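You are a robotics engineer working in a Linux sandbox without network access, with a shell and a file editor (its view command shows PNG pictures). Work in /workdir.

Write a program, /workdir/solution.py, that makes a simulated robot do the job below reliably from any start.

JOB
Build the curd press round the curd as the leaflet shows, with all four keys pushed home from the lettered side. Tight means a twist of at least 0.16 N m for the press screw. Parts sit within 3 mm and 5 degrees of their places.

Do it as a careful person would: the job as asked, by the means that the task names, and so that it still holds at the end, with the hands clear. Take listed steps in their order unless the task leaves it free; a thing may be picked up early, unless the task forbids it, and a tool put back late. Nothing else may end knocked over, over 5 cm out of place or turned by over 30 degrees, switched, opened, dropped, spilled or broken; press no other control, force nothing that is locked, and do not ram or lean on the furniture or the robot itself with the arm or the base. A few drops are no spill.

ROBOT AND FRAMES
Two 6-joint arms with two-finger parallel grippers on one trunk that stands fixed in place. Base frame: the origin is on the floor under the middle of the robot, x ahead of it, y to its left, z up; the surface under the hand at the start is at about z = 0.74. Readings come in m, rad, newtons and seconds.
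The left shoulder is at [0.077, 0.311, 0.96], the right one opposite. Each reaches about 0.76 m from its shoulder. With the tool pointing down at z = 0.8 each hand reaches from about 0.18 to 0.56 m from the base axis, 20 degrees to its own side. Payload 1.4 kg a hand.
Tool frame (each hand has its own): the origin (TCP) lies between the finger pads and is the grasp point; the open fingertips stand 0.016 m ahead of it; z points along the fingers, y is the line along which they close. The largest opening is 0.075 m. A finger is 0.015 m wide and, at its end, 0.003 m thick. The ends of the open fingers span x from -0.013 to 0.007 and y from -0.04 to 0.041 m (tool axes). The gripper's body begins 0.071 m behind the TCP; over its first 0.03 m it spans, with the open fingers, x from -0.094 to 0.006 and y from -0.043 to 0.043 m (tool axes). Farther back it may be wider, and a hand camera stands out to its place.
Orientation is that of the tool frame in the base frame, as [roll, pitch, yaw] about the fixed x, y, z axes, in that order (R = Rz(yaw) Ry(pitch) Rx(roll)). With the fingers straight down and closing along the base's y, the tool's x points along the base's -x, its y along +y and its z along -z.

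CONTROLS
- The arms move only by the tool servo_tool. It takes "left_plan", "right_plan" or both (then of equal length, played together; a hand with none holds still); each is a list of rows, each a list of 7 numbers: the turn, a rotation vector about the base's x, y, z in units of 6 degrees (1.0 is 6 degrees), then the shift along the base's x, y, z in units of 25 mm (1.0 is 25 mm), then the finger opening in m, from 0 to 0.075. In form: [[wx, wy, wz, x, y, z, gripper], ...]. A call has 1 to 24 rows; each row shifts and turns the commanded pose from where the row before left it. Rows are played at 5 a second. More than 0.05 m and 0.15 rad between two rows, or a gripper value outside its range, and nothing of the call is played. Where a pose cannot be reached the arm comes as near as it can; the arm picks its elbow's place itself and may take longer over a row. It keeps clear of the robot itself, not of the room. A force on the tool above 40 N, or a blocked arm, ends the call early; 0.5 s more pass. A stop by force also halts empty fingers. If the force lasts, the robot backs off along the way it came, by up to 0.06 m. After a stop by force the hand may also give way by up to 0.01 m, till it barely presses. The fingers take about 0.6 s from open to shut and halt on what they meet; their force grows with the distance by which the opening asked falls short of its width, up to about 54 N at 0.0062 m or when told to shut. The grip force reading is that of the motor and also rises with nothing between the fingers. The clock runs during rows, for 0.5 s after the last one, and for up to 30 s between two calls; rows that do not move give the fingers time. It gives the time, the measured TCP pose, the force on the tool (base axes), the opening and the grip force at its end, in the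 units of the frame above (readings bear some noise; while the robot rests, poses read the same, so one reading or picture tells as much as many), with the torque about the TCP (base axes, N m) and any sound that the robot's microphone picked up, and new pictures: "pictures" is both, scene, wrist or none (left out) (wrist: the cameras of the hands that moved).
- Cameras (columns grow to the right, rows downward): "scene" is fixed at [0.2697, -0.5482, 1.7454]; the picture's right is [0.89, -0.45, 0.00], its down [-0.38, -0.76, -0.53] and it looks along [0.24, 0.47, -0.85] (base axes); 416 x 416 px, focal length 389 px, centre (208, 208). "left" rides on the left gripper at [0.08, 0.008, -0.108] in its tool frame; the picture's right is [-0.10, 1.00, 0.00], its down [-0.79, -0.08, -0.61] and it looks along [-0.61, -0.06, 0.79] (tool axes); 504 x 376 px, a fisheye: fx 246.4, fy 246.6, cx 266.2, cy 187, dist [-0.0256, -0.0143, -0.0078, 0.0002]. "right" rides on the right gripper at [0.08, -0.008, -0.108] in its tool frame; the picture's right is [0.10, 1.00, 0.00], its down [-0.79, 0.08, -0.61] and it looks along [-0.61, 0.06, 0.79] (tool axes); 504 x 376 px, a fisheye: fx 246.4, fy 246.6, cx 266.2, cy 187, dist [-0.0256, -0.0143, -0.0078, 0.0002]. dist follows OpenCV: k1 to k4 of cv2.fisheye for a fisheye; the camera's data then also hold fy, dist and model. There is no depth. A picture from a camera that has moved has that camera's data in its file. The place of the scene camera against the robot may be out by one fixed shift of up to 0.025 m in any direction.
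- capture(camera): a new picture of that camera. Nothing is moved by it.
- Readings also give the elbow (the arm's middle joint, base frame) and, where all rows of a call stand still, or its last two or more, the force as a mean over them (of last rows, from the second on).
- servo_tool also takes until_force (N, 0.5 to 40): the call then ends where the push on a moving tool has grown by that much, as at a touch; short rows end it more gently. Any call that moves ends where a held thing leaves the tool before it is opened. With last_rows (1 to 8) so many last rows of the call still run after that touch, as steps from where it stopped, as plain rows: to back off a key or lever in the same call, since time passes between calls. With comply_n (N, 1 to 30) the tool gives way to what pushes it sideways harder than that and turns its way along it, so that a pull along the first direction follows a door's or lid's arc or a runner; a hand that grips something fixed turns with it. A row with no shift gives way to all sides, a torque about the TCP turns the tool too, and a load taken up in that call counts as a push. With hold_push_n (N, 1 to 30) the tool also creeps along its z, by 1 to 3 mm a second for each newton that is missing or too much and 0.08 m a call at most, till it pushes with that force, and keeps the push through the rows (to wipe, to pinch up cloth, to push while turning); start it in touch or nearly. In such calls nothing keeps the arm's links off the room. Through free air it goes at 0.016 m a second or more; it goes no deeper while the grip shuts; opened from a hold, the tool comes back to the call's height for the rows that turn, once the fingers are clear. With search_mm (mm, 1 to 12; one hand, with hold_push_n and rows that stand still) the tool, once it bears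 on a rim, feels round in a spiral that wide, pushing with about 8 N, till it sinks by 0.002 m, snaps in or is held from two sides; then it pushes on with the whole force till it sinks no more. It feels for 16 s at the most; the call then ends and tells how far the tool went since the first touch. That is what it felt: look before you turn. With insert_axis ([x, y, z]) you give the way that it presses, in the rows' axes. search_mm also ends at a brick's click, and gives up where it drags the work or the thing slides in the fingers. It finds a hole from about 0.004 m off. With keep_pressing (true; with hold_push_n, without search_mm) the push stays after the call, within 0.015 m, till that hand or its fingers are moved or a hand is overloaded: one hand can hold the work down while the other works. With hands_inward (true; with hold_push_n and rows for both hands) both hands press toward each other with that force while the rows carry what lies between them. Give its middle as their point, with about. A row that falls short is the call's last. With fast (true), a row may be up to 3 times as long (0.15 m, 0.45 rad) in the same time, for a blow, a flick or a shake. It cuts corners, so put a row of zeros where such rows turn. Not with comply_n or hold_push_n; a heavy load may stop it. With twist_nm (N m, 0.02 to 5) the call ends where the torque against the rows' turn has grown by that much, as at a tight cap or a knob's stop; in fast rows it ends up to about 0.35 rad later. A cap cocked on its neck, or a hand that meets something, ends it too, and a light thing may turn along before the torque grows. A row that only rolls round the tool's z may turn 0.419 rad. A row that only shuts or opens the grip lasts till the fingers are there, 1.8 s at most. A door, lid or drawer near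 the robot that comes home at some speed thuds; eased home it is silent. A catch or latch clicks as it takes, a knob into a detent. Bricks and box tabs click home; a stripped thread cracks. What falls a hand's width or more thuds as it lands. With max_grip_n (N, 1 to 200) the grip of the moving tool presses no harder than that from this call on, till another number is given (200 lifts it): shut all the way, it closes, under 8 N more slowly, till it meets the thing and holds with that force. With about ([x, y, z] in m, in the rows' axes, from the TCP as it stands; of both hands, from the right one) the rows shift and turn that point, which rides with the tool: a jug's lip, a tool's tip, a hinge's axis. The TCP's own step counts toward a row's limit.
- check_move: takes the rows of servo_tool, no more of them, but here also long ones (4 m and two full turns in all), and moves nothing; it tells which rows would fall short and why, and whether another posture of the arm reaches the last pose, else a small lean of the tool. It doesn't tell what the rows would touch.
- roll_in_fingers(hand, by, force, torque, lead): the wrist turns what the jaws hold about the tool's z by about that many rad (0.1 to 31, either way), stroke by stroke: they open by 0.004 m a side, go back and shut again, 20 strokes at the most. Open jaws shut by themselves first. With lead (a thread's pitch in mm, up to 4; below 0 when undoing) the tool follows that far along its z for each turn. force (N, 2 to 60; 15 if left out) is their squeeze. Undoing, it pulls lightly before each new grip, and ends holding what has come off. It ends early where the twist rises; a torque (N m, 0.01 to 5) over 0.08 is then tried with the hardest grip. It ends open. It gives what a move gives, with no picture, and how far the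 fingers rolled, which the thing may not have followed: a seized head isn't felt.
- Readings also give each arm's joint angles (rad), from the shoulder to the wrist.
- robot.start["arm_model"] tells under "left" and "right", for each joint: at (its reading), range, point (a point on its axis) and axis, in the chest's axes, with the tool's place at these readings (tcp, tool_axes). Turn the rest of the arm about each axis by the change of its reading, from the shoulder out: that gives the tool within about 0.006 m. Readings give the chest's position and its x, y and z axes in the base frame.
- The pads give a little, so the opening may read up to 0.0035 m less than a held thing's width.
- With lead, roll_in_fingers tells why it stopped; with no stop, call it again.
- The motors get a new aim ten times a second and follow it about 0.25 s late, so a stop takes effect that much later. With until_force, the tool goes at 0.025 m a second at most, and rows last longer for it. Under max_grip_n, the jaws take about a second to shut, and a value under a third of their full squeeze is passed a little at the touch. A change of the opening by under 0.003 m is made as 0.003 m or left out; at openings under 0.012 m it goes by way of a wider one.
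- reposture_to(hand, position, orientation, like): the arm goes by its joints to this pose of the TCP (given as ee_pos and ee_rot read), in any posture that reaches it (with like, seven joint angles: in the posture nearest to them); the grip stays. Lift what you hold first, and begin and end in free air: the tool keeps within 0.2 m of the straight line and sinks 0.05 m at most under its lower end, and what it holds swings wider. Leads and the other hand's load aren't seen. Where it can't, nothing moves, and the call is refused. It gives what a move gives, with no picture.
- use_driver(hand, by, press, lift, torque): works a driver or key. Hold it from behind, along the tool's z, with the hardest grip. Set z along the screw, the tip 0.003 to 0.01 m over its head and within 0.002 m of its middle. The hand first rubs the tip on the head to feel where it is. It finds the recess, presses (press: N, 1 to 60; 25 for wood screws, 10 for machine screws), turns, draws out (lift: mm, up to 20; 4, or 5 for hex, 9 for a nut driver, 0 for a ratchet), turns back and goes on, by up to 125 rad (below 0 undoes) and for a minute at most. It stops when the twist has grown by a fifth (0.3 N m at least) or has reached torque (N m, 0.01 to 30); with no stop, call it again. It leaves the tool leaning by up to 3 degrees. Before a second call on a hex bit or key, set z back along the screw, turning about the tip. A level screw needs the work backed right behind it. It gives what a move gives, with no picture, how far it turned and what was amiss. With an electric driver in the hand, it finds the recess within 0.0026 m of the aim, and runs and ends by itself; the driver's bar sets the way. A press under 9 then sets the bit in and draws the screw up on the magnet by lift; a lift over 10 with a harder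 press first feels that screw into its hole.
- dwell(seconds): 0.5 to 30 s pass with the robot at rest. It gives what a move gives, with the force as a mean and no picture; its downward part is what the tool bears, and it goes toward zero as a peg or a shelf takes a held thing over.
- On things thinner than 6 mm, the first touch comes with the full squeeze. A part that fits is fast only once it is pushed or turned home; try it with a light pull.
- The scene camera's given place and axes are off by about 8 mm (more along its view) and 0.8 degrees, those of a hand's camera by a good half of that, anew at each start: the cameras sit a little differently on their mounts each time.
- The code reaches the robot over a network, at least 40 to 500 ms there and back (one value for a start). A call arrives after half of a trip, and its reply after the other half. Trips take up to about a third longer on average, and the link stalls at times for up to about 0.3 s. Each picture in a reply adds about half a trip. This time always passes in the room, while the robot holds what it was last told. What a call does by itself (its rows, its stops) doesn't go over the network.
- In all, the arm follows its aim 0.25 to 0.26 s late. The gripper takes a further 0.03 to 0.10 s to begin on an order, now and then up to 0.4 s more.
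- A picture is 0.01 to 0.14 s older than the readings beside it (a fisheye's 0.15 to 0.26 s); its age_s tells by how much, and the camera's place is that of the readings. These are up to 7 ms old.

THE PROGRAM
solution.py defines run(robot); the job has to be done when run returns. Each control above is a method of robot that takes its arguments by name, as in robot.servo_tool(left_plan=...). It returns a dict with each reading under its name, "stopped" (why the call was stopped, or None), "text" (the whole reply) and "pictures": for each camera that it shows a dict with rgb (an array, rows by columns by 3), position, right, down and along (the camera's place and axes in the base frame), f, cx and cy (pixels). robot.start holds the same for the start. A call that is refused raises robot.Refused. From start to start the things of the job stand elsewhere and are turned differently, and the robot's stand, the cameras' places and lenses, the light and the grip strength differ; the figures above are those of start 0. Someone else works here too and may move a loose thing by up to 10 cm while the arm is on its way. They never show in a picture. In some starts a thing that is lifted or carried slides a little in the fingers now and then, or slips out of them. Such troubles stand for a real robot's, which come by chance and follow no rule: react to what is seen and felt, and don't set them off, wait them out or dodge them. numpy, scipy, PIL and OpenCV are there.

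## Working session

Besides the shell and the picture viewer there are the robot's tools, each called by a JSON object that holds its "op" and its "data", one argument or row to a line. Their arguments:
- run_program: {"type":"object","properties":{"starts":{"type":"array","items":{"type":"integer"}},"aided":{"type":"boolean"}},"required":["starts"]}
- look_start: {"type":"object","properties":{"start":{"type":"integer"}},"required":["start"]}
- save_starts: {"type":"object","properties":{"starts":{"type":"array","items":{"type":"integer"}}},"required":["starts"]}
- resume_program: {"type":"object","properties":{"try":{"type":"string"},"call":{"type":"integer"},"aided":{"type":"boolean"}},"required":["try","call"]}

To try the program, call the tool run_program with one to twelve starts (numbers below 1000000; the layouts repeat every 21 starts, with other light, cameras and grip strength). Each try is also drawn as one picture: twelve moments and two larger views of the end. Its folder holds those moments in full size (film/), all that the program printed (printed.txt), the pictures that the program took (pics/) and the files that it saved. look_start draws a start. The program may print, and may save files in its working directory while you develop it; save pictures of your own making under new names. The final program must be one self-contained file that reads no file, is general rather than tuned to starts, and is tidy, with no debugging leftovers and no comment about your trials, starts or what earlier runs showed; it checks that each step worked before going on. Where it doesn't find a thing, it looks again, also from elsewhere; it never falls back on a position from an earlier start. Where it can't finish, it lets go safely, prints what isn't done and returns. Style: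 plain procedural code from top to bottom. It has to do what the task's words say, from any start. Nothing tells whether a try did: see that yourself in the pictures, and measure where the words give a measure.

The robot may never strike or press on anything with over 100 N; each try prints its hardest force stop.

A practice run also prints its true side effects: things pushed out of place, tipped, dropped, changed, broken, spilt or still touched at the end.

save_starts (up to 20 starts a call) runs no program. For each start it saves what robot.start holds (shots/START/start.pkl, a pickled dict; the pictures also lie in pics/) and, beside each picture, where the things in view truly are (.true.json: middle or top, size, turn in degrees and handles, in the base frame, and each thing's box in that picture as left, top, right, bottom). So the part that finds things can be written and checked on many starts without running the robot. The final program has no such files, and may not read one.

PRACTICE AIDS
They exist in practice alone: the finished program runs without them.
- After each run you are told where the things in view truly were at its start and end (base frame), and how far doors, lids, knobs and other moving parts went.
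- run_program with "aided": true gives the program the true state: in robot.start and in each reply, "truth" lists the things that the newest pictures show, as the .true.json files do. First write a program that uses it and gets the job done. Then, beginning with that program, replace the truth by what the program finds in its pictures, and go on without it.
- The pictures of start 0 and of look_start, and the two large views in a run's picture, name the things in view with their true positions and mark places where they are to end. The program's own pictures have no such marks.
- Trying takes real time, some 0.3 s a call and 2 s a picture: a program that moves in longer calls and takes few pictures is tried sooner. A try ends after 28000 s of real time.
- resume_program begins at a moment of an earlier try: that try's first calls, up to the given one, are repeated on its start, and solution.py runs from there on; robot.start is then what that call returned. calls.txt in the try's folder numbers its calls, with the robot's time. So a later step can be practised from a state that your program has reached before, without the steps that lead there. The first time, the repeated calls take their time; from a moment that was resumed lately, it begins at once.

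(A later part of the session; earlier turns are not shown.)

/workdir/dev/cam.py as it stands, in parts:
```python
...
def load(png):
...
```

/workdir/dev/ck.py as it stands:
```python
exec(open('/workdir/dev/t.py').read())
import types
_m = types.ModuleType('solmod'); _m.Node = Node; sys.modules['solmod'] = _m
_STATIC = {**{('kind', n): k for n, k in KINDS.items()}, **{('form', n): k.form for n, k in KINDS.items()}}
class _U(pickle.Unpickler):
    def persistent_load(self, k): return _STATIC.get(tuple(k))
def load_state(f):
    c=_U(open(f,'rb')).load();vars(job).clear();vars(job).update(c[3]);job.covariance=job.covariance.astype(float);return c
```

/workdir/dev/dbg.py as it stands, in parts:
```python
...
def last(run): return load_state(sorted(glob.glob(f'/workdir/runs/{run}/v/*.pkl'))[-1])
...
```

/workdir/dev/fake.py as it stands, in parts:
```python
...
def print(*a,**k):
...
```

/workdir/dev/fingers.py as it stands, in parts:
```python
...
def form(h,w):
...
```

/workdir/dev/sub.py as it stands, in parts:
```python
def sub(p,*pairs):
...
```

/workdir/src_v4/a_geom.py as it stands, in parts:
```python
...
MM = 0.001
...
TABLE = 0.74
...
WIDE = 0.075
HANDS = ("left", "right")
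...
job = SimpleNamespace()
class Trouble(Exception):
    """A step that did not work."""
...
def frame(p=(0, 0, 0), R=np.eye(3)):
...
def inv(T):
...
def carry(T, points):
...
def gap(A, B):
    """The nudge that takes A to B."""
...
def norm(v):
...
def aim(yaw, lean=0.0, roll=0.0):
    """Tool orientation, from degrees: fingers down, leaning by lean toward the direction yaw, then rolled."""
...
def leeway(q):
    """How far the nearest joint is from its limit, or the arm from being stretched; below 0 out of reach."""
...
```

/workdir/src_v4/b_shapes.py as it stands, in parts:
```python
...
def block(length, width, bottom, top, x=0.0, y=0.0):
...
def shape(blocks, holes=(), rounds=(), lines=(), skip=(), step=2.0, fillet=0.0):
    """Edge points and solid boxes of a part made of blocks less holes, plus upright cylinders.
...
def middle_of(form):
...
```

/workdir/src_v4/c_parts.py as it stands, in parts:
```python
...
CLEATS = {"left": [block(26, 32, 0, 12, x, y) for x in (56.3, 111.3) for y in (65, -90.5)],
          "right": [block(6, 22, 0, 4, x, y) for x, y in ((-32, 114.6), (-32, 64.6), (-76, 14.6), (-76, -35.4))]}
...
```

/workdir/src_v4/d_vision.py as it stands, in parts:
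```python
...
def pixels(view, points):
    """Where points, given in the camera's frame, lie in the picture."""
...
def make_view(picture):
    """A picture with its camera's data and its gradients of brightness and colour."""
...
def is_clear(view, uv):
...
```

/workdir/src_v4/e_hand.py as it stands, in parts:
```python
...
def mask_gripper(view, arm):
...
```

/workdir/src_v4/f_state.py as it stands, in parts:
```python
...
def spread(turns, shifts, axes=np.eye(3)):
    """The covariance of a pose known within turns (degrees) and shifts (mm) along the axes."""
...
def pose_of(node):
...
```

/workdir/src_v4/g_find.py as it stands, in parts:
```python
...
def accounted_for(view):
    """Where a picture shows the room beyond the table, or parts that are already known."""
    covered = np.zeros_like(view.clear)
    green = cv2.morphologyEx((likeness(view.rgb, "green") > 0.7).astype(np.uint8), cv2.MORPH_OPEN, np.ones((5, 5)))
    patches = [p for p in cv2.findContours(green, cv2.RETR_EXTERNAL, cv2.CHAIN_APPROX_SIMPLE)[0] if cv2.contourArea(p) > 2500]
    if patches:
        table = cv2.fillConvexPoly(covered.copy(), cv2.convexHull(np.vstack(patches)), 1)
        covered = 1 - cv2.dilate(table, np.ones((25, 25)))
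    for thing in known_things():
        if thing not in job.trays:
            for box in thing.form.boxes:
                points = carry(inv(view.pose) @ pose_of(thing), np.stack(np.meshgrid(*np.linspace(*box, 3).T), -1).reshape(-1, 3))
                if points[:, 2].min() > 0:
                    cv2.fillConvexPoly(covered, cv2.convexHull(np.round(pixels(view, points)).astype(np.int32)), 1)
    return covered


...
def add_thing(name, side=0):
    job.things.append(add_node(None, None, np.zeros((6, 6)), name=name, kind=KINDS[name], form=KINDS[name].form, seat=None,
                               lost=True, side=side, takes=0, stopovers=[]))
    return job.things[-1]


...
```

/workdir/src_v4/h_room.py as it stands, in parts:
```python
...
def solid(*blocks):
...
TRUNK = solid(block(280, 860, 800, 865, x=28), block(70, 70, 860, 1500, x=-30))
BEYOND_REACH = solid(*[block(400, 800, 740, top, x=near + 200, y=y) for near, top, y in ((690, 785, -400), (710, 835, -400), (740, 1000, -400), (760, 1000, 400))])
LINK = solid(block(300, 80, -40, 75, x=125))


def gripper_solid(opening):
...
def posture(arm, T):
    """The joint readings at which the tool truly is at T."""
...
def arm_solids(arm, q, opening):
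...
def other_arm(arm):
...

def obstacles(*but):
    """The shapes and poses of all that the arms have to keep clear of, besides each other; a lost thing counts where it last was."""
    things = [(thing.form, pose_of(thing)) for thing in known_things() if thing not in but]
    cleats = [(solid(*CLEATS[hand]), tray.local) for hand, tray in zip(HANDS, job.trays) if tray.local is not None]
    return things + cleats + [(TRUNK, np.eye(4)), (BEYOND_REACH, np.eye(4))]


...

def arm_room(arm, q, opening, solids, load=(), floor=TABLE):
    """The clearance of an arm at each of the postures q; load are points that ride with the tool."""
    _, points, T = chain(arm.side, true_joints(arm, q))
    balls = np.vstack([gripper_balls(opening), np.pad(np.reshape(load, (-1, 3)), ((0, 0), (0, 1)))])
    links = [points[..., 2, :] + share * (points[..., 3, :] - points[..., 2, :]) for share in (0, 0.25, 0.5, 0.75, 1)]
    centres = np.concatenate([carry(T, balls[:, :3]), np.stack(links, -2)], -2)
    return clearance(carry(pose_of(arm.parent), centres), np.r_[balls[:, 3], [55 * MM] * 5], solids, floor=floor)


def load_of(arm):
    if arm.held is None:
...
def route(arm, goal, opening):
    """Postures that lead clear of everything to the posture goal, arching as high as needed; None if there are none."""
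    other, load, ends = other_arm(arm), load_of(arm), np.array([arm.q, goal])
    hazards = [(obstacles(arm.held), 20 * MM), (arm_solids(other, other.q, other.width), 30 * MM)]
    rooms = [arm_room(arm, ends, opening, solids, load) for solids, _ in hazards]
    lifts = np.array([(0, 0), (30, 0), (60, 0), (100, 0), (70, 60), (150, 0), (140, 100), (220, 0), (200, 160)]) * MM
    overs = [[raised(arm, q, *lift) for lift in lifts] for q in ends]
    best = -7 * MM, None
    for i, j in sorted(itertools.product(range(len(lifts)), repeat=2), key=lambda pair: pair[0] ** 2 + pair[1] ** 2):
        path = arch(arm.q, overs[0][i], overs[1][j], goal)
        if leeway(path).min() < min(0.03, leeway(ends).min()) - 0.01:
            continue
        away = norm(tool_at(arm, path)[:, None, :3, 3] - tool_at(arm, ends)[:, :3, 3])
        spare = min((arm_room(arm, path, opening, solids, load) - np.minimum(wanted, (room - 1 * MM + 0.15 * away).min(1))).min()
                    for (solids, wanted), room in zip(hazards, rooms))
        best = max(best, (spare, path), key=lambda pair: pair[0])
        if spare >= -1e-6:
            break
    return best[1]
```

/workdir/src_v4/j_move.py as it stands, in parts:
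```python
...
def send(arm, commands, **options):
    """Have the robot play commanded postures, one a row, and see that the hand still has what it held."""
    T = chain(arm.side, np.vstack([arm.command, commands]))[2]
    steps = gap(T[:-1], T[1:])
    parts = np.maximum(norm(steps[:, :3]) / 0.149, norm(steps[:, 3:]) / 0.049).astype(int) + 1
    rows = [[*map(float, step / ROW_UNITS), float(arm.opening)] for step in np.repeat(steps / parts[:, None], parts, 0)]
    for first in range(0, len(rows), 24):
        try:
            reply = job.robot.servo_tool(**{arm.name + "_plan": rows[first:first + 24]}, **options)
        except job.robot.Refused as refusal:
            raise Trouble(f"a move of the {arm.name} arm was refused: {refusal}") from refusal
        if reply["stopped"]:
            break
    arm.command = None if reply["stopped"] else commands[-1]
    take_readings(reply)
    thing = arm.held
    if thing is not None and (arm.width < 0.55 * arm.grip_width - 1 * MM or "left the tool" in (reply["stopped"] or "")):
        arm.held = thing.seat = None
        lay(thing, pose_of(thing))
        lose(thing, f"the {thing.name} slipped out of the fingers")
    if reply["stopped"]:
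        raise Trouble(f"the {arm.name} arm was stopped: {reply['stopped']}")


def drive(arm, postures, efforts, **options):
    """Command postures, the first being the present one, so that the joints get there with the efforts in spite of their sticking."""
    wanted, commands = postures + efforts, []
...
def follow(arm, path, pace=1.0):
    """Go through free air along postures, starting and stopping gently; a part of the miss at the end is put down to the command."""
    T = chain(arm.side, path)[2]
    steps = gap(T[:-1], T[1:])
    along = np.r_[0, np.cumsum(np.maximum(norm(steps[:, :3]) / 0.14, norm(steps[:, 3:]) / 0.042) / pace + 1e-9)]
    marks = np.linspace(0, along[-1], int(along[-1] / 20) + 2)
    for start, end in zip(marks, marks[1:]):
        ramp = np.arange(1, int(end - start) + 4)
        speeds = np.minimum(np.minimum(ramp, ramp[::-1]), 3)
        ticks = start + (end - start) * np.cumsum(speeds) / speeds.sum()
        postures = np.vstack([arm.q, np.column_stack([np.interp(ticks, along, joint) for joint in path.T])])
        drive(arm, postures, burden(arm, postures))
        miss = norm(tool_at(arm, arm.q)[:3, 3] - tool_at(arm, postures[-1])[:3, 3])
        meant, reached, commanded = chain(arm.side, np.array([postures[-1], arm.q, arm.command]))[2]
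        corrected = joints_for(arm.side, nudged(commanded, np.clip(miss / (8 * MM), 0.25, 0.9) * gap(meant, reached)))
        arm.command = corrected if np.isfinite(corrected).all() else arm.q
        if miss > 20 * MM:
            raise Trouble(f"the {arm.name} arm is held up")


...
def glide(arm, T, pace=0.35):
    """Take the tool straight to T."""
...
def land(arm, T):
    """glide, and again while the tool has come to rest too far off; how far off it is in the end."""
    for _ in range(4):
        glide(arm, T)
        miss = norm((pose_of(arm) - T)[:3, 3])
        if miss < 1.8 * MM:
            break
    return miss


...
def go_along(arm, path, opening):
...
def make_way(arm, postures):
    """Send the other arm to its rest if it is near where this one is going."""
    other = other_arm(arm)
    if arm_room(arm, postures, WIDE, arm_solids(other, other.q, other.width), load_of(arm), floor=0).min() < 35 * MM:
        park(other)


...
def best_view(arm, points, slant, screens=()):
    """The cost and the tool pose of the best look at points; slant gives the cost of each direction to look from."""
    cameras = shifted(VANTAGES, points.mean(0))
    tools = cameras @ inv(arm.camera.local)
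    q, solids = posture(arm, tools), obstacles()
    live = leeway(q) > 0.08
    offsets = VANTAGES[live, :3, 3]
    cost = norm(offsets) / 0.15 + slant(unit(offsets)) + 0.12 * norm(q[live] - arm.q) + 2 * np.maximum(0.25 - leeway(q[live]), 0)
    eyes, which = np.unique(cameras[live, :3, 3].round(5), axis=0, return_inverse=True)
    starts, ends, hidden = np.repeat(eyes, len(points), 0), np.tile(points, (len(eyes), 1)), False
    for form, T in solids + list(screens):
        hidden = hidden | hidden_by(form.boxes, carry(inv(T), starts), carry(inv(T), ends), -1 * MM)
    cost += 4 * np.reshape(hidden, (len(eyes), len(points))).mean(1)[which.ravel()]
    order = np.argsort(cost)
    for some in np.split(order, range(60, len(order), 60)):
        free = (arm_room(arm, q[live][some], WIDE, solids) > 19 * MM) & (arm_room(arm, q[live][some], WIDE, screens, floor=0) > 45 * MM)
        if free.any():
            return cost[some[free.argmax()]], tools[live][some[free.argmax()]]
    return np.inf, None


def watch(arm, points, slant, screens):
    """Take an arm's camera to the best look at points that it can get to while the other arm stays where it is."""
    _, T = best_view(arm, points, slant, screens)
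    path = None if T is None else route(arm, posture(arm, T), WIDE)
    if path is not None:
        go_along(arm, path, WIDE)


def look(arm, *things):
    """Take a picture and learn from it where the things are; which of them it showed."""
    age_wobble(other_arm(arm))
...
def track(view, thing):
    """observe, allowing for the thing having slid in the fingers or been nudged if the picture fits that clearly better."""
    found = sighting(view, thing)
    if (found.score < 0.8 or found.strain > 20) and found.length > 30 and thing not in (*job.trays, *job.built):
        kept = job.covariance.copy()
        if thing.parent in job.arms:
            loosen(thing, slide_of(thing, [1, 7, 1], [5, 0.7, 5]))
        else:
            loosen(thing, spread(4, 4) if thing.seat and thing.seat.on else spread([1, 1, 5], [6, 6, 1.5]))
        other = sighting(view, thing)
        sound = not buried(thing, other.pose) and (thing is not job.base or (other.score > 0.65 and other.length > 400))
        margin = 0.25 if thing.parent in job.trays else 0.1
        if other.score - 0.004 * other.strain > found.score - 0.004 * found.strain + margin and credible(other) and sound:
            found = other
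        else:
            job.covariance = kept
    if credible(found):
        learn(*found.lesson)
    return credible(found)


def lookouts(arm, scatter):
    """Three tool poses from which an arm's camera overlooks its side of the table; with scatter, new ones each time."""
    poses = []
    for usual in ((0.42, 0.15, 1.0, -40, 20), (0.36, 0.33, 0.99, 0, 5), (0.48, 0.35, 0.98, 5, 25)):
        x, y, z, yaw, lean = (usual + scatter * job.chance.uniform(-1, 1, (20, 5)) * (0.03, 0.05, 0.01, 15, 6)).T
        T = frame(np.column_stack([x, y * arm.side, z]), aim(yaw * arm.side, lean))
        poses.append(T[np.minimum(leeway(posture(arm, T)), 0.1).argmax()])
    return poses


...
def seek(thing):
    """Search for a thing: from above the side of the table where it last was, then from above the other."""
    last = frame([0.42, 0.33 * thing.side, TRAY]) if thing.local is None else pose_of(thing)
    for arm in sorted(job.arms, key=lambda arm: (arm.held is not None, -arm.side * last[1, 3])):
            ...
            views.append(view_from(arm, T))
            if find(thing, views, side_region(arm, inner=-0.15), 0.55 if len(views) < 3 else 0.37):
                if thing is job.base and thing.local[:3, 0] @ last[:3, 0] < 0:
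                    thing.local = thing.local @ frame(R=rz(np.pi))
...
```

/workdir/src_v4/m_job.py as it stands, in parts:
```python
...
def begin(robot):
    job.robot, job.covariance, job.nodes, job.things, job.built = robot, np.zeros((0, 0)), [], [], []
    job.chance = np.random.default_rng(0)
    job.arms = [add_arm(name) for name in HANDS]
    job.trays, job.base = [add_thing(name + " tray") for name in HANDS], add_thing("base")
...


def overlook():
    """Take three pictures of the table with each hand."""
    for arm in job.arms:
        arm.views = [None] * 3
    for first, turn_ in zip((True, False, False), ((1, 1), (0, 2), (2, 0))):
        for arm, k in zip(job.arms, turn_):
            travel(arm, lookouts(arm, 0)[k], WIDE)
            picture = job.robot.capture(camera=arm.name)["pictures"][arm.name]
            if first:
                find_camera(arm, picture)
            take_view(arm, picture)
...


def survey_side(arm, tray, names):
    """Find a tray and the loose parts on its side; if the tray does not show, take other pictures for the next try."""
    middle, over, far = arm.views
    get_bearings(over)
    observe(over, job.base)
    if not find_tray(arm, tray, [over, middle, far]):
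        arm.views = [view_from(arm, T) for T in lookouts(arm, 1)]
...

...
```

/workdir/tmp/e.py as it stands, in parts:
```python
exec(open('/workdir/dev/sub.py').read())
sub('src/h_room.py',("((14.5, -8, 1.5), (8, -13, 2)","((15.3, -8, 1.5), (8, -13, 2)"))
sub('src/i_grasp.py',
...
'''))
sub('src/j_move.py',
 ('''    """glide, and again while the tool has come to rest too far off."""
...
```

```bash
cd /workdir && for s in 8 9 14 19; do echo "-- $s"; awk '/===== 17 screw/{f=1} /===== 18/{f=0} f' runs/021_start$s/log.txt | grep -E "plan|enter|push|rest_in|fits|in hand|is_in|TEXT|STOP|look r" | tail -13 | sed -E 's/^ *([0-9]+) +[0-9.]+ +/\1 /; s/base.*(screw)/\1/; s/ +/ /g' | cut -c1-135; done
```

```text
-- 8
651 in hand [52.4 0.9 27.7] [-1. -7.7 0.5]
654 look r screw 0.61/410/3 d1.7,4.5 T?
654 in hand [53.5 0.4 24.9] [ 3.7 -10.2 1.5]
656 enter 1 foot [-1.6 0.8 15. ] rot [-0. 8.1 -0.2] toe [-1.6 0.7 14. ] F [0. 0. 0.]
657 enter 2 foot [1.8 0.7 7.2] rot [0.5 7.4 0.4] toe [1.7 0.8 6.3] F [ 1.1 0. -1. ]
658 enter 2 foot [0.7 1.9 0.8] rot [0.7 0.3 0.3] F [ 0. -0. -1.5]
659 rest_in 2 foot [0.5 1.8 0.7] rot [0.6 0.3 0.3] F [-0. 0. -1.5]
660 look r screw 0.56/331/6 d1.5,1.4 T?
660 in hand [53.7 1. 27. ] [ 5.3 -9.6 2.9]
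661 is_in True foot [-0.2 -0.2 -1.1] rot [-0.7 0.8 -0.3]
664 look r screw 0.76/361/2 d1.4,1.0 T?
665 is_in True foot [-0.1 -1.2 -1.2] rot [-0.6 0.2 0.5]
665 fits True foot [-0.1 -1.2 -1.2] rot [-0.6 0.2 0.5] [] -> foot [-0.1 -1.2 -1.2] rot [-0.6 0.2 0.5]
-- 9
638 in hand [51.5 0.5 28.9] [-1. -1.8 -0. ]
641 look r screw 0.56/386/5 d0.1,0.7 T?
641 in hand [52.1 0.6 27.6] [-1.5 -0.7 -0.1]
643 enter 1 foot [-1.1 -0.9 18.2] rot [-0.1 8. 0.3] toe [-1.2 -0.9 17.2] F [0. 0. 0.]
644 enter 2 foot [ 3.5 -0.8 9.6] rot [0.5 7.2 0.7] toe [ 3.5 -0.7 8.7] F [ 1.1 -0. -1. ]
645 enter 2 foot [3.8 1.6 0.8] rot [ 0.9 -0.7 0.4] F [-0. 0. -1.5]
646 rest_in 2 foot [2.4 0.4 0.6] rot [ 0.3 -0.3 0.4] F [ 0. 0. -1.5]
647 look r screw 0.55/303/6 d1.2,1.9 T?
647 in hand [51.5 0. 29. ] [-0.9 -2. -0.5]
648 is_in True foot [-2.1 1.2 -0.8] rot [ 1. 2. -2.2]
651 look r screw 0.62/368/2 d1.1,1.0 T?
652 is_in True foot [-0.5 0.6 -0.8] rot [ -0.1 0.3 -11. ]
652 fits True foot [-0.5 0.6 -0.8] rot [ -0.1 0.3 -11. ] [] -> foot [-0.5 0.6 -0.8] rot [ -0.1 0.3 -11. ]
-- 14
618 enter 2 foot [2.3 0.4 8.4] rot [0.7 7.1 0.4] toe [2.3 0.5 7.5] F [ 1.1 0. -1. ]
619 enter 2 foot [-1.6 -0.1 2.5] rot [ 0.1 0.2 -0.1] F [-0. -0. -1.5]
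620 TEXT heard: thud
620 push 1 foot [-2. -1.7 3.8] rot [-0.6 0.6 0.3] F [0. 0. 0.]
621 push 7 foot [-1.9 0.1 2.7] rot [0. 0.5 0.2] F [-0. -0. -1.5]
622 push 7 foot [-2.4 -0.4 3.5] rot [-0.3 0.7 -0.2] F [-0. -0. -3.]
623 rest_in 2 foot [0. 1.3 1.4] rot [ 0.3 0.4 -0.2] F [-0. -0. -1.5]
624 look r screw! 0.34/339/3 d0.0,0.0 T [ 0.6 0.4 136.5] est [ -0.1 -0.9 136.6] tilt 0 yaw 164.0
624 in hand [56.7 -0.2 21.6] [ 1.3 -0.2 -0.5]
625 is_in True foot [-2.2 -0.4 -0.7] rot [-1.2 2.2 -0.1]
628 look r screw 0.55/334/12 d0.6,3.6 T [ 0.7 0.4 136.5] est [ 0.7 0.5 135.4] tilt 0 yaw 163.0
629 is_in True foot [ 0. -2.6 -2.6] rot [-6.9 -2.1 5.2]
629 fits True foot [ 0. -2.6 -2.6] rot [-6.9 -2.1 5.2] [] -> foot [ 0. -2.6 -2.6] rot [-6.9 -2.1 5.2]
-- 19
600 in hand [53.3 -0.5 24.3] [ 1.2 -3.5 -0.8]
603 look r screw 0.60/422/2 d0.1,0.7 T?
603 in hand [53.3 -0.6 24.5] [ 1.5 -4.1 -0.9]
605 enter 1 foot [-2.9 -1.4 17.5] rot [-0.1 8.1 -0.2] toe [-3. -1.4 16.5] F [0. 0. 0.]
606 enter 2 foot [1.1 0.2 7.3] rot [0.7 7.1 0.1] toe [1. 0.2 6.4] F [ 1.1 0. -1. ]
607 enter 2 foot [-0.1 1.6 1.8] rot [1.2 0.3 0.2] F [ 0. 0. -1.5]
608 rest_in 2 foot [-0.6 0.8 1.7] rot [0.4 0.4 0.1] F [-0. 0. -1.5]
609 look r screw 0.61/324/4 d1.3,2.9 T?
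609 in hand [54.2 -0.8 24.3] [ 2. -4.6 -0.9]
610 is_in True foot [-1.3 -0.2 0.2] rot [-1.4 2.4 -0. ]
613 look r screw 0.63/342/2 d1.5,0.7 T?
614 is_in True foot [-1.1 1.6 -0.7] rot [ 0.6 0.4 -13.4]
614 fits True foot [-1.1 1.6 -0.7] rot [ 0.6 0.4 -13.4] [] -> foot [-1.1 1.6 -0.7] rot [ 0.6 0.4 -13.4]
```

```bash
cd /workdir && cat dev/sub.py && cat dev/dbg.py | head -40 && grep -n "def aim" -A8 src/a_geom.py && grep -n "def is_clear" -A8 src/d_vision.py && cat dev/fake.py | head -90
```

```text
def sub(p,*pairs):
    p='/workdir/'+p;s=open(p).read()
    for a,b in pairs:
        assert s.count(a)==1,(p,a,s.count(a))
        s=s.replace(a,b)
    open(p,'w').write(s)
def span(p,a,b=None):
    s=open('/workdir/'+p).read();return s[s.index(a):s.index(b) if b else None]
exec(open('/workdir/dev/ck.py').read())
exec('def why'+open('/workdir/dev/study.py').read().split('def why')[1])
import glob,collections
def last(run): return load_state(sorted(glob.glob(f'/workdir/runs/{run}/v/*.pkl'))[-1])
def named(n): return [t for t in job.things if t.name==n]
def reasons(arm,thing,T,col='tool'):
    tb=GRASPS[thing.name];c=collections.Counter()
    for G,w in zip(getattr(tb,col),tb.width):
        if (T@G)[2,2]<-.3:
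            r=why(arm,T@G,opening_for(w),[thing])
            if r.startswith('IK'): c['IK']+=1
            else:
                p=r.split(' ',2); c['ok' if float(p[1])>-1 and float(p[0][2:])>.03 else 'lw' if float(p[1])>-1 else p[2]]+=1
    return c.most_common(8)
def scene():
    for t in known_things(): print(t.name,(carry(pose_of(t),middle_of(t.form))/MM).round(),round(yaw_of(pose_of(t))/DEG),'lost'*t.lost,end='; ')
    print()
122:def aim(yaw, lean=0.0, roll=0.0):
123-    """Tool orientation, from degrees: fingers down, leaning by lean toward the direction yaw, then rolled."""
124-    return rz(yaw * DEG) @ ry(-lean * DEG) @ rz(roll * DEG) @ DOWN
125-
126-
127-# ---------------------------------------------------------------- the arms' kinematics
128-
129-JOINT_LOW = np.array([-2.58, -1.53, 0.24, -1.536, 0.035, -2.059])
130-JOINT_HIGH = np.array([3.01, 2.05, 3.05, 1.536, 3.107, 2.059])
62:def is_clear(view, uv):
63-    return sample(view.clear, uv) > 0
64-
65-
66-def edge_strength(view, uv, normals):
67-    """How sharply the picture changes across the normals at uv, less its change along the edge."""
68-    uu, mixed, vv = np.moveaxis(sample(view.slopes, 2 * uv + 0.5), -1, 0)
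69-    nu, nv = normals[..., 0].astype(np.float32), normals[..., 1].astype(np.float32)
70-    across = uu * nu ** 2 + mixed * (2 * nu * nv) + vv * nv ** 2
# kinematic stand-in for the robot: checks planning and control flow, no pictures
exec(open('/workdir/dev/study.py').read().split('H2=')[0])
class Fake:
    class Refused(Exception): pass
    def __init__(s,start):
        s.start=start;s.T={h:read_pose(start,h) for h in HANDS};s.w={h:.075 for h in HANDS};s.screw=None;s.t=0;s.calls=0;s.pics=0
    def servo_tool(s,left_plan=None,right_plan=None,**o):
        for h,p in zip(HANDS,(left_plan,right_plan)):
            for r in p or []:
                six=np.array(r[:6])*ROW_UNITS;assert norm(six[:3])<.15 and norm(six[3:])<.05
                s.T[h]=nudged(s.T[h],six);s.w[h]=r[6] if r[6]>0 else s.width;s.t+=.2
        s.t+=.8;s.calls+=1;r={'stopped':None}
        for h in HANDS:
            r[h+'_ee_pos']=s.T[h][:3,3];r[h+'_ee_rot']=Rotation.from_matrix(s.T[h][:3,:3]).as_euler('xyz');r[h+'_gripper_width']=s.w[h]
            r[h+'_contact_force']=r[h+'_ft_torque']=[0,0,.6*(s.screw is not None and over_pad(s.screw)<0)];r[h+'_joint angles']=None
        return r
JOINT_FLEX=JOINT_FLEX*0;JOINT_BACKLASH=JOINT_BACKLASH*0;JOINT_STICKING=JOINT_STICKING*1e-3;JOINT_STIFFNESS=JOINT_STIFFNESS*1e4
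LOG=[]
def look(arm,*things):
    job.robot.pics+=1;return [t for t in things if is_known(t)]
def observe(v,t): pass
def keyhole_signs(v,b): return [(1,5)]
_take=take
def take(arm,thing,grasp):
    job.robot.width=grasp.width[0]
    if STRESS and thing.name in LOOSE and not hasattr(thing,'moved') and RNG.random()<.6:
        thing.moved=True
        for _ in range(200):
            d=RNG.uniform(.03,.1)*rz(RNG.uniform(0,7))@X;T=pose_of(thing);c=carry(T,middle_of(thing.form))
            U=settled(thing,shifted(pivot(c,Z*RNG.normal(0,.3))@T,d))[0];p=carry(U,thing.form.points[::3])
            if clearance(p+2*MM*Z,0,obstacles(thing,*job.trays),floor=0)>4*MM and .27<(c+d)[0]<.6 and p[:,0].min()>.22 and abs((c+d)[1])<.52 and np.ptp(ground(p))==0:
                lay(thing,U);thing.seat=None;LOG.append('mv');raise Trouble('m')
    _take(arm,thing,grasp)
    if STRESS:
        p=PAD_POINT*Z;k=.3 if thing.name in('base','beam') else 1
        thing.local=shifted(pivot(p,RNG.normal(0,[.5,3,.5])*DEG*k)@thing.local,RNG.normal(0,[1.2,.2,1.2])*MM)
STRESS=int(os.environ.get('STRESS',0));LOOSE=('curd','plate','follower','pad','beam','screw')
def seek(thing): thing.lost=False;return True
def agreement(thing,T): return 1.0
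_tighten=tighten
def tighten(screw):
    job.robot.screw=screw;return bool(os.environ.get("ONLY")) or _tighten(screw)
_plan=plan_move
def plan_move(thing,seats):
    t0=time.time();P=_plan(thing,seats)
    if thing.parent not in job.arms: LOG.append(f"{thing.name[:2]}{P.arm.name[0].upper()}{abs(P.mark):.1f}"+('' if P.seat in seats else '>'))
    return P
_poke=poke
def poke(key):
    job.robot.width=0;_poke(key);LOG.append('poke')
_bv=best_view
def best_view(arm,points,slant,screens=()):
    c,T=_bv(arm,points,slant,screens)
    if len(screens) and c>5: LOG.append(f'w{c:.1f}')
    return c,T
_install=install
def install(thing,seats):
    only=os.environ.get('ONLY')
    if only and thing.name not in only.split(','):
        attach(thing,seats[0].on,seats[0].local,np.zeros((6,6)));thing.seat=seats[0];return
    try: _install(thing,seats)
    except Trouble:
        dump(f'/workdir/tmp/fail_{STRESS}_{CUR}_{thing.name[:3]}.pkl',thing,seats);LOG.append('FAIL');attach(thing,seats[0].on,seats[0].local,np.zeros((6,6)));thing.seat=seats[0]
        for a in job.arms: a.held=None
def print(*a,**k):
    if str(a[0]).startswith('Trying'):
        m='['+a[0][14:]+']'
        if m not in LOG[-3:] and m!='[m]': LOG.append(m)
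    else: __builtins__.print(*a,**k)
def dump(p,thing,seats):
    import pickle
    pickle.dump(([(t.name,pose_of(t)) for t in known_things()],known_things().index(thing),[a.errors for a in job.arms],getattr(thing,'origin',None)),open(p,'wb'))
def setup(s,flip=False):
    by=world(s);R=Fake(survey(s)[0]);job.robot=R;job.base=by['base'][0];job.trays.sort(key=lambda t:t.name)
    if flip: job.base.local=job.base.local@frame(R=rz(np.pi))
    for a in job.arms: a.q_seen,a.command,a.opening,a.slack=a.q,a.q,WIDE,np.zeros(6)
    if 'pad' not in by: t=add_thing('pad',1);t.lost=False;t.local=frame([.4,.25,.75])
    ex=pk(f'/workdir/dev/extra{s}.pkl');ref=job.trays[1].local
    if 'screw' not in by: t=add_thing('screw',-1);t.lost=False;t.local=ref@ex['screw']
    t=add_thing('holder',-1);t.lost=False;t.local=ref@frame(np.array([-87.4,-98.8,0])*MM)
    for t in parts('pad'): lay(t,t.local)
    for a in job.arms if STRESS else (): a.errors[:6]=RNG.normal(0,1.3*DEG,6)
    return R
if __name__=='__main__':
    for s in map(int,sys.argv[1:]):
        CUR=s;RNG=np.random.default_rng(s+1000*STRESS);t0=time.time();LOG.clear();R=setup(s%100,s>=100)
        try: build()
        except Trouble as e: LOG.append('FAIL '+str(e))
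        print(s,' '.join(LOG),f'| {R.t:.0f}s {R.calls}c {R.pics}p cpu{time.time()-t0:.0f}',flush=True)
```

```bash
cd /workdir && cat > tmp/cov.py <<'E'
exec(open('/workdir/dev/dbg.py').read())
last('021_start12')
import pickle
S=pickle.load(open('/workdir/shots/0/start.pkl','rb'))
arm=job.arms[0]; arm.width=.075
v=make_view(S['pictures']['left']); v.camera=arm.camera; mask_gripper(v,arm)
xs=np.arange(.22,.70,.02); ys=np.arange(-.06,.62,.02)
P=np.stack(np.broadcast_arrays(xs[:,None],ys[None],.755),-1)
def cov(u):
    x,y,z,yaw,lean=u[:5]; T=frame([x,y,z],aim(yaw,lean,*u[5:])); C=T@arm.camera.local
    q=posture(arm,T)
    ok=np.ones(P.shape[:2],bool)
    for d in (X,-X,Y,-Y):
        ok&=is_clear(v,pixels(v,carry(inv(C),P+.035*d)))
    return ok&(norm(P-C[:3,3])<.46),leeway(q),(arm_room(arm,q[None],WIDE,[(TRUNK,np.eye(4))])[0] if np.isfinite(q).all() else 0)
old=[(0.42, 0.15, 1.0, -40, 20), (0.36, 0.33, 0.99, 0, 5), (0.48, 0.35, 0.98, 5, 25)]
tot=sum(cov(u)[0].astype(int) for u in old)
def show(t):
    for i in range(len(xs))[::2]: print(f'{xs[i]:.2f}',''.join(map(str,t[i])))
show(tot)
need=(tot==0)&(xs[:,None]>.25)&(xs[:,None]<.45)&(ys[None]<.54)&(ys[None]>0)
R=[]
for u in itertools.product((.26,.29,.32,.35),(.25,.3,.35),(.96,.99,1.02),(-20,0,20),(-20,-10,0),(0,)):
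    c,l,r=cov(u)
    if l>.15 and r>.03: R.append(((c&need).sum()/need.sum(),u,round(l,2),round(r,3)))
R.sort(reverse=True)
for r in R[:6]: print(r)
show(tot+cov(R[0][1])[0])
E
python3 tmp/cov.py
```

```text
0.22 1111100110000000000000000000000000
0.26 1111121111111000000000000000000000
0.30 1111122111111111111100000011111111
0.34 1111122211111111111111111111111111
0.38 1111112222111111111111111111111111
0.42 1111112222221111111111111111111111
0.46 1111111133333111111111110111111221
0.50 1111222223322232222222211112222111
0.54 0011122222222222333222211111111111
0.58 0001111222222222333333211111111111
0.62 0000001122222222222222211111111110
0.66 0000000000122222222111111111111000
(np.float64(1.0), (0.35, 0.3, 0.96, 20, -10, 0), np.float64(0.16), np.float32(0.05))
(np.float64(1.0), (0.35, 0.25, 0.96, 20, -10, 0), np.float64(0.17), np.float32(0.05))
(np.float64(1.0), (0.32, 0.35, 0.99, 20, 0, 0), np.float64(0.23), np.float32(0.05))
(np.float64(1.0), (0.32, 0.35, 0.99, 0, 0, 0), np.float64(0.23), np.float32(0.05))
(np.float64(1.0), (0.32, 0.35, 0.96, 20, -10, 0), np.float64(0.18), np.float32(0.05))
(np.float64(1.0), (0.32, 0.35, 0.96, 0, 0, 0), np.float64(0.34), np.float32(0.05))
0.22 1111100110000000000111111111111111
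0.26 1122232222222111111111111111111111
0.30 1122233222222222222211111122222222
0.34 1122233322222222222222212222222222
0.38 1122223333222222222221121111222222
0.42 1112223333332212222222111111111111
0.46 1111222244443111122222210111111221
0.50 1111233334422232233333321112222111
0.54 0011122332222222334333322111111111
0.58 0001111222222222334444311111111111
0.62 0000001122222222222222211111111110
0.66 0000000000122222222111111111111000
```

```bash
cd /workdir
cat > tmp/e1.py <<'E'
exec(open('/workdir/dev/sub.py').read())
# ---- room
sub('src/h_room.py',
('''    things = [(thing.form, pose_of(thing)) for thing in known_things() if thing not in but]
    cleats = [(solid(*CLEATS[hand]), tray.local) for hand, tray in zip(HANDS, job.trays) if tray.local is not None]
    return things + cleats + [(TRUNK, np.eye(4)), (BEYOND_REACH, np.eye(4))]
''','''    things = [(thing.form if thing.parent or thing in (job.base, *job.trays) else solid(*thing.form.boxes + LOOSE_ROOM), pose_of(thing))
              for thing in known_things() if thing not in but]
    return things + cleats() + [(TRUNK, np.eye(4)), (BEYOND_REACH, np.eye(4))]
'''),
('''def obstacles(*but):''','''def cleats():
    return [(solid(*CLEATS[hand]), tray.local) for hand, tray in zip(HANDS, job.trays) if tray.local is not None]


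def obstacles(*but):'''),
('''LINK = solid(block(300, 80, -40, 75, x=125))
''','''LINK = solid(block(300, 80, -40, 75, x=125))
LOOSE_ROOM = np.array([[-1.5], [1.5]]) * MM
'''),
('''def arm_room(arm, q, opening, solids, load=(), floor=TABLE):''','''def arm_room(arm, q, opening, solids, load=(), **bounds):'''),
('''solids, floor=floor)


def load_of''','''solids, **bounds)


def arm_gap(arm, q, solids):
    """How much more than their berth lies between an arm at each of the postures q and the solids of the other one."""
    return arm_room(arm, q, WIDE, solids, load_of(arm), far=job.berth + 30 * MM, floor=0) - job.berth


def load_of'''),
('''    hazards = [(obstacles(arm.held), 20 * MM), (arm_solids(other, other.q, other.width), 30 * MM)]
    rooms = [arm_room(arm, ends, opening, solids, load) for solids, _ in hazards]
''','''    solids, screens = obstacles(arm.held), arm_solids(other, other.q, other.width)

    def rooms(q):
        return np.array([arm_room(arm, q, opening, solids, load) - 20 * MM, arm_gap(arm, q, screens)])

    at_ends = rooms(ends)[:, None]
'''),
('''        spare = min((arm_room(arm, path, opening, solids, load) - np.minimum(wanted, (room - 1 * MM + 0.15 * away).min(1))).min()
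                    for (solids, wanted), room in zip(hazards, rooms))
''','''        spare = (rooms(path) - np.minimum(0, (at_ends - 1 * MM + 0.15 * away).min(-1))).min()
'''))
# ---- moving
sub('src/j_move.py',
('''        if reply["stopped"]:
            break
    arm.command = None if reply["stopped"] else commands[-1]
''','''        ended = reply["stopped"] or "out of reach" in reply["text"]
        if ended:
            break
    arm.command = None if ended else commands[-1]
'''),
('''        raise Trouble(f"the {arm.name} arm was stopped: {reply['stopped']}")
''','''        raise Trouble(f"the {arm.name} arm was stopped: {reply['stopped']}")
    if "meet the other arm" in reply["text"]:
        job.in_the_way, job.berth = other_arm(arm), job.berth + 15 * MM
        raise Trouble(f"the other arm is in the way of the {arm.name} one")
'''),
('''np.clip(miss / (8 * MM), 0.25, 0.9) * gap(meant, reached)))''','''np.interp(miss / MM, (2, 6, 20), (0.25, 0.8, 0.3)) * gap(meant, reached)))'''),
('''    """glide, and again while the tool has come to rest too far off; how far off it is in the end."""
    for _ in range(4):
        glide(arm, T)
        miss = norm((pose_of(arm) - T)[:3, 3])
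        if miss < 1.8 * MM:
            break
''','''    """glide, and again while the tool has come to rest too far off and is not blocked; how far off it is in the end."""
    miss = np.inf
    for _ in range(4):
        glide(arm, T)
        miss, before = norm((pose_of(arm) - T)[:3, 3]), miss
        if miss < 1.8 * MM or miss > max(4 * MM, 0.8 * before):
            break
'''),
('''    if arm_room(arm, postures, WIDE, arm_solids(other, other.q, other.width), load_of(arm), floor=0).min() < 35 * MM:''',
 '''    if arm_gap(arm, postures, arm_solids(other, other.q, other.width)).min() < 5 * MM:'''),
('''(arm_room(arm, q[live][some], WIDE, screens, floor=0) > 45 * MM)''','''(arm_gap(arm, q[live][some], screens) > 5 * MM)'''),
('''    if path is not None:
        go_along(arm, path, WIDE)
''','''    try:
        go_along(arm, path, WIDE)
    except Trouble:
        job.in_the_way = None
'''),
('''spread([1, 1, 5], [6, 6, 1.5]))''','''spread([3, 3, 5], [6, 6, 2.5]))'''),
('''    """Three tool poses''','''    """Four tool poses'''),
('''(0.48, 0.35, 0.98, 5, 25)):''','''(0.48, 0.35, 0.98, 5, 25), (0.31, 0.33, 0.97, 0, 0)):'''),
('''0.55 if len(views) < 3 else 0.37):
''','''0.55 if len(views) < 4 else 0.37):
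                thing.confirmed = norm(carry(pose_of(thing), middle_of(thing.form)) - carry(last, middle_of(thing.form))) < 12 * MM
'''))
sub('src/g_find.py',
('''    for thing in known_things():
        if thing not in job.trays:
            for box in thing.form.boxes:
                points = carry(inv(view.pose) @ pose_of(thing), np.stack(np.meshgrid(*np.linspace(*box, 3).T), -1).reshape(-1, 3))
                if points[:, 2].min() > 0:
                    cv2.fillConvexPoly(covered, cv2.convexHull(np.round(pixels(view, points)).astype(np.int32)), 1)
''','''    for form, T in [(thing.form, pose_of(thing)) for thing in known_things() if thing not in job.trays] + cleats():
        for box in form.boxes:
            points = carry(inv(view.pose) @ T, np.stack(np.meshgrid(*np.linspace(*box, 3).T), -1).reshape(-1, 3))
            if points[:, 2].min() > 0:
                cv2.fillConvexPoly(covered, cv2.convexHull(np.round(pixels(view, points)).astype(np.int32)), 1)
'''),
('''lost=True, side=side, takes=0, stopovers=[]))''','''lost=True, confirmed=False, side=side, takes=0, misses=[], stopovers=[]))'''))
sub('src/m_job.py',
('''    job.chance = np.random.default_rng(0)
''','''    job.chance, job.berth, job.in_the_way = np.random.default_rng(0), BERTH, None
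'''),
('''    """Take three pictures of the table with each hand."""
    for arm in job.arms:
        arm.views = [None] * 3
    for first, turn_ in zip((True, False, False), ((1, 1), (0, 2), (2, 0))):
        for arm, k in zip(job.arms, turn_):
''','''    """Take four pictures of the table with each hand; only one hand at a time is over the middle."""
    for arm in job.arms:
        arm.views = [None] * 4
    for order in ((1, 1), (3, 3), (0, 2), (2, 0)):
        for arm, k in zip(job.arms, order):
'''),
('''            if first:
''','''            if k == 1:
'''),
('''    middle, over, far = arm.views
''','''    middle, over, far, near = arm.views
'''),
('''[over, middle, far]):''','''[over, middle, far, near]):'''))
sub('src/h_room.py',('''LOOSE_ROOM =''','''BERTH = 50 * MM
LOOSE_ROOM ='''))
E
python3 tmp/e1.py; grep -n "def pinches" -A14 src/i_grasp.py | head -3; grep -n "floor=" src/*.py | cut -c1-140
```

```text
9:def pinches(points, axes, width, leans=range(-48, 49, 6), skews=(0,), top=1000, cost=0.0):
10-    """Tool poses in a part's frame that close along the axes at the points (x, y, z in mm, and a cost), at many leans.
11-
src/h_room.py:71:def clearance(centres, radii, solids, far=50 * MM, floor=TABLE):
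src/h_room.py:98:    return arm_room(arm, q, WIDE, solids, load_of(arm), far=job.berth + 30 * MM, floor=0) - job.berth
src/i_grasp.py:36:    return some_of(table, clearance(carry(table.tool, body[:, :3]), body[:, 3], [(form, np.eye(4))], floor=-1) > 3 * MM)
src/m_job.py:86:        room = clearance(rim + 5 * MM * Z, 0, solids, floor=0)
```

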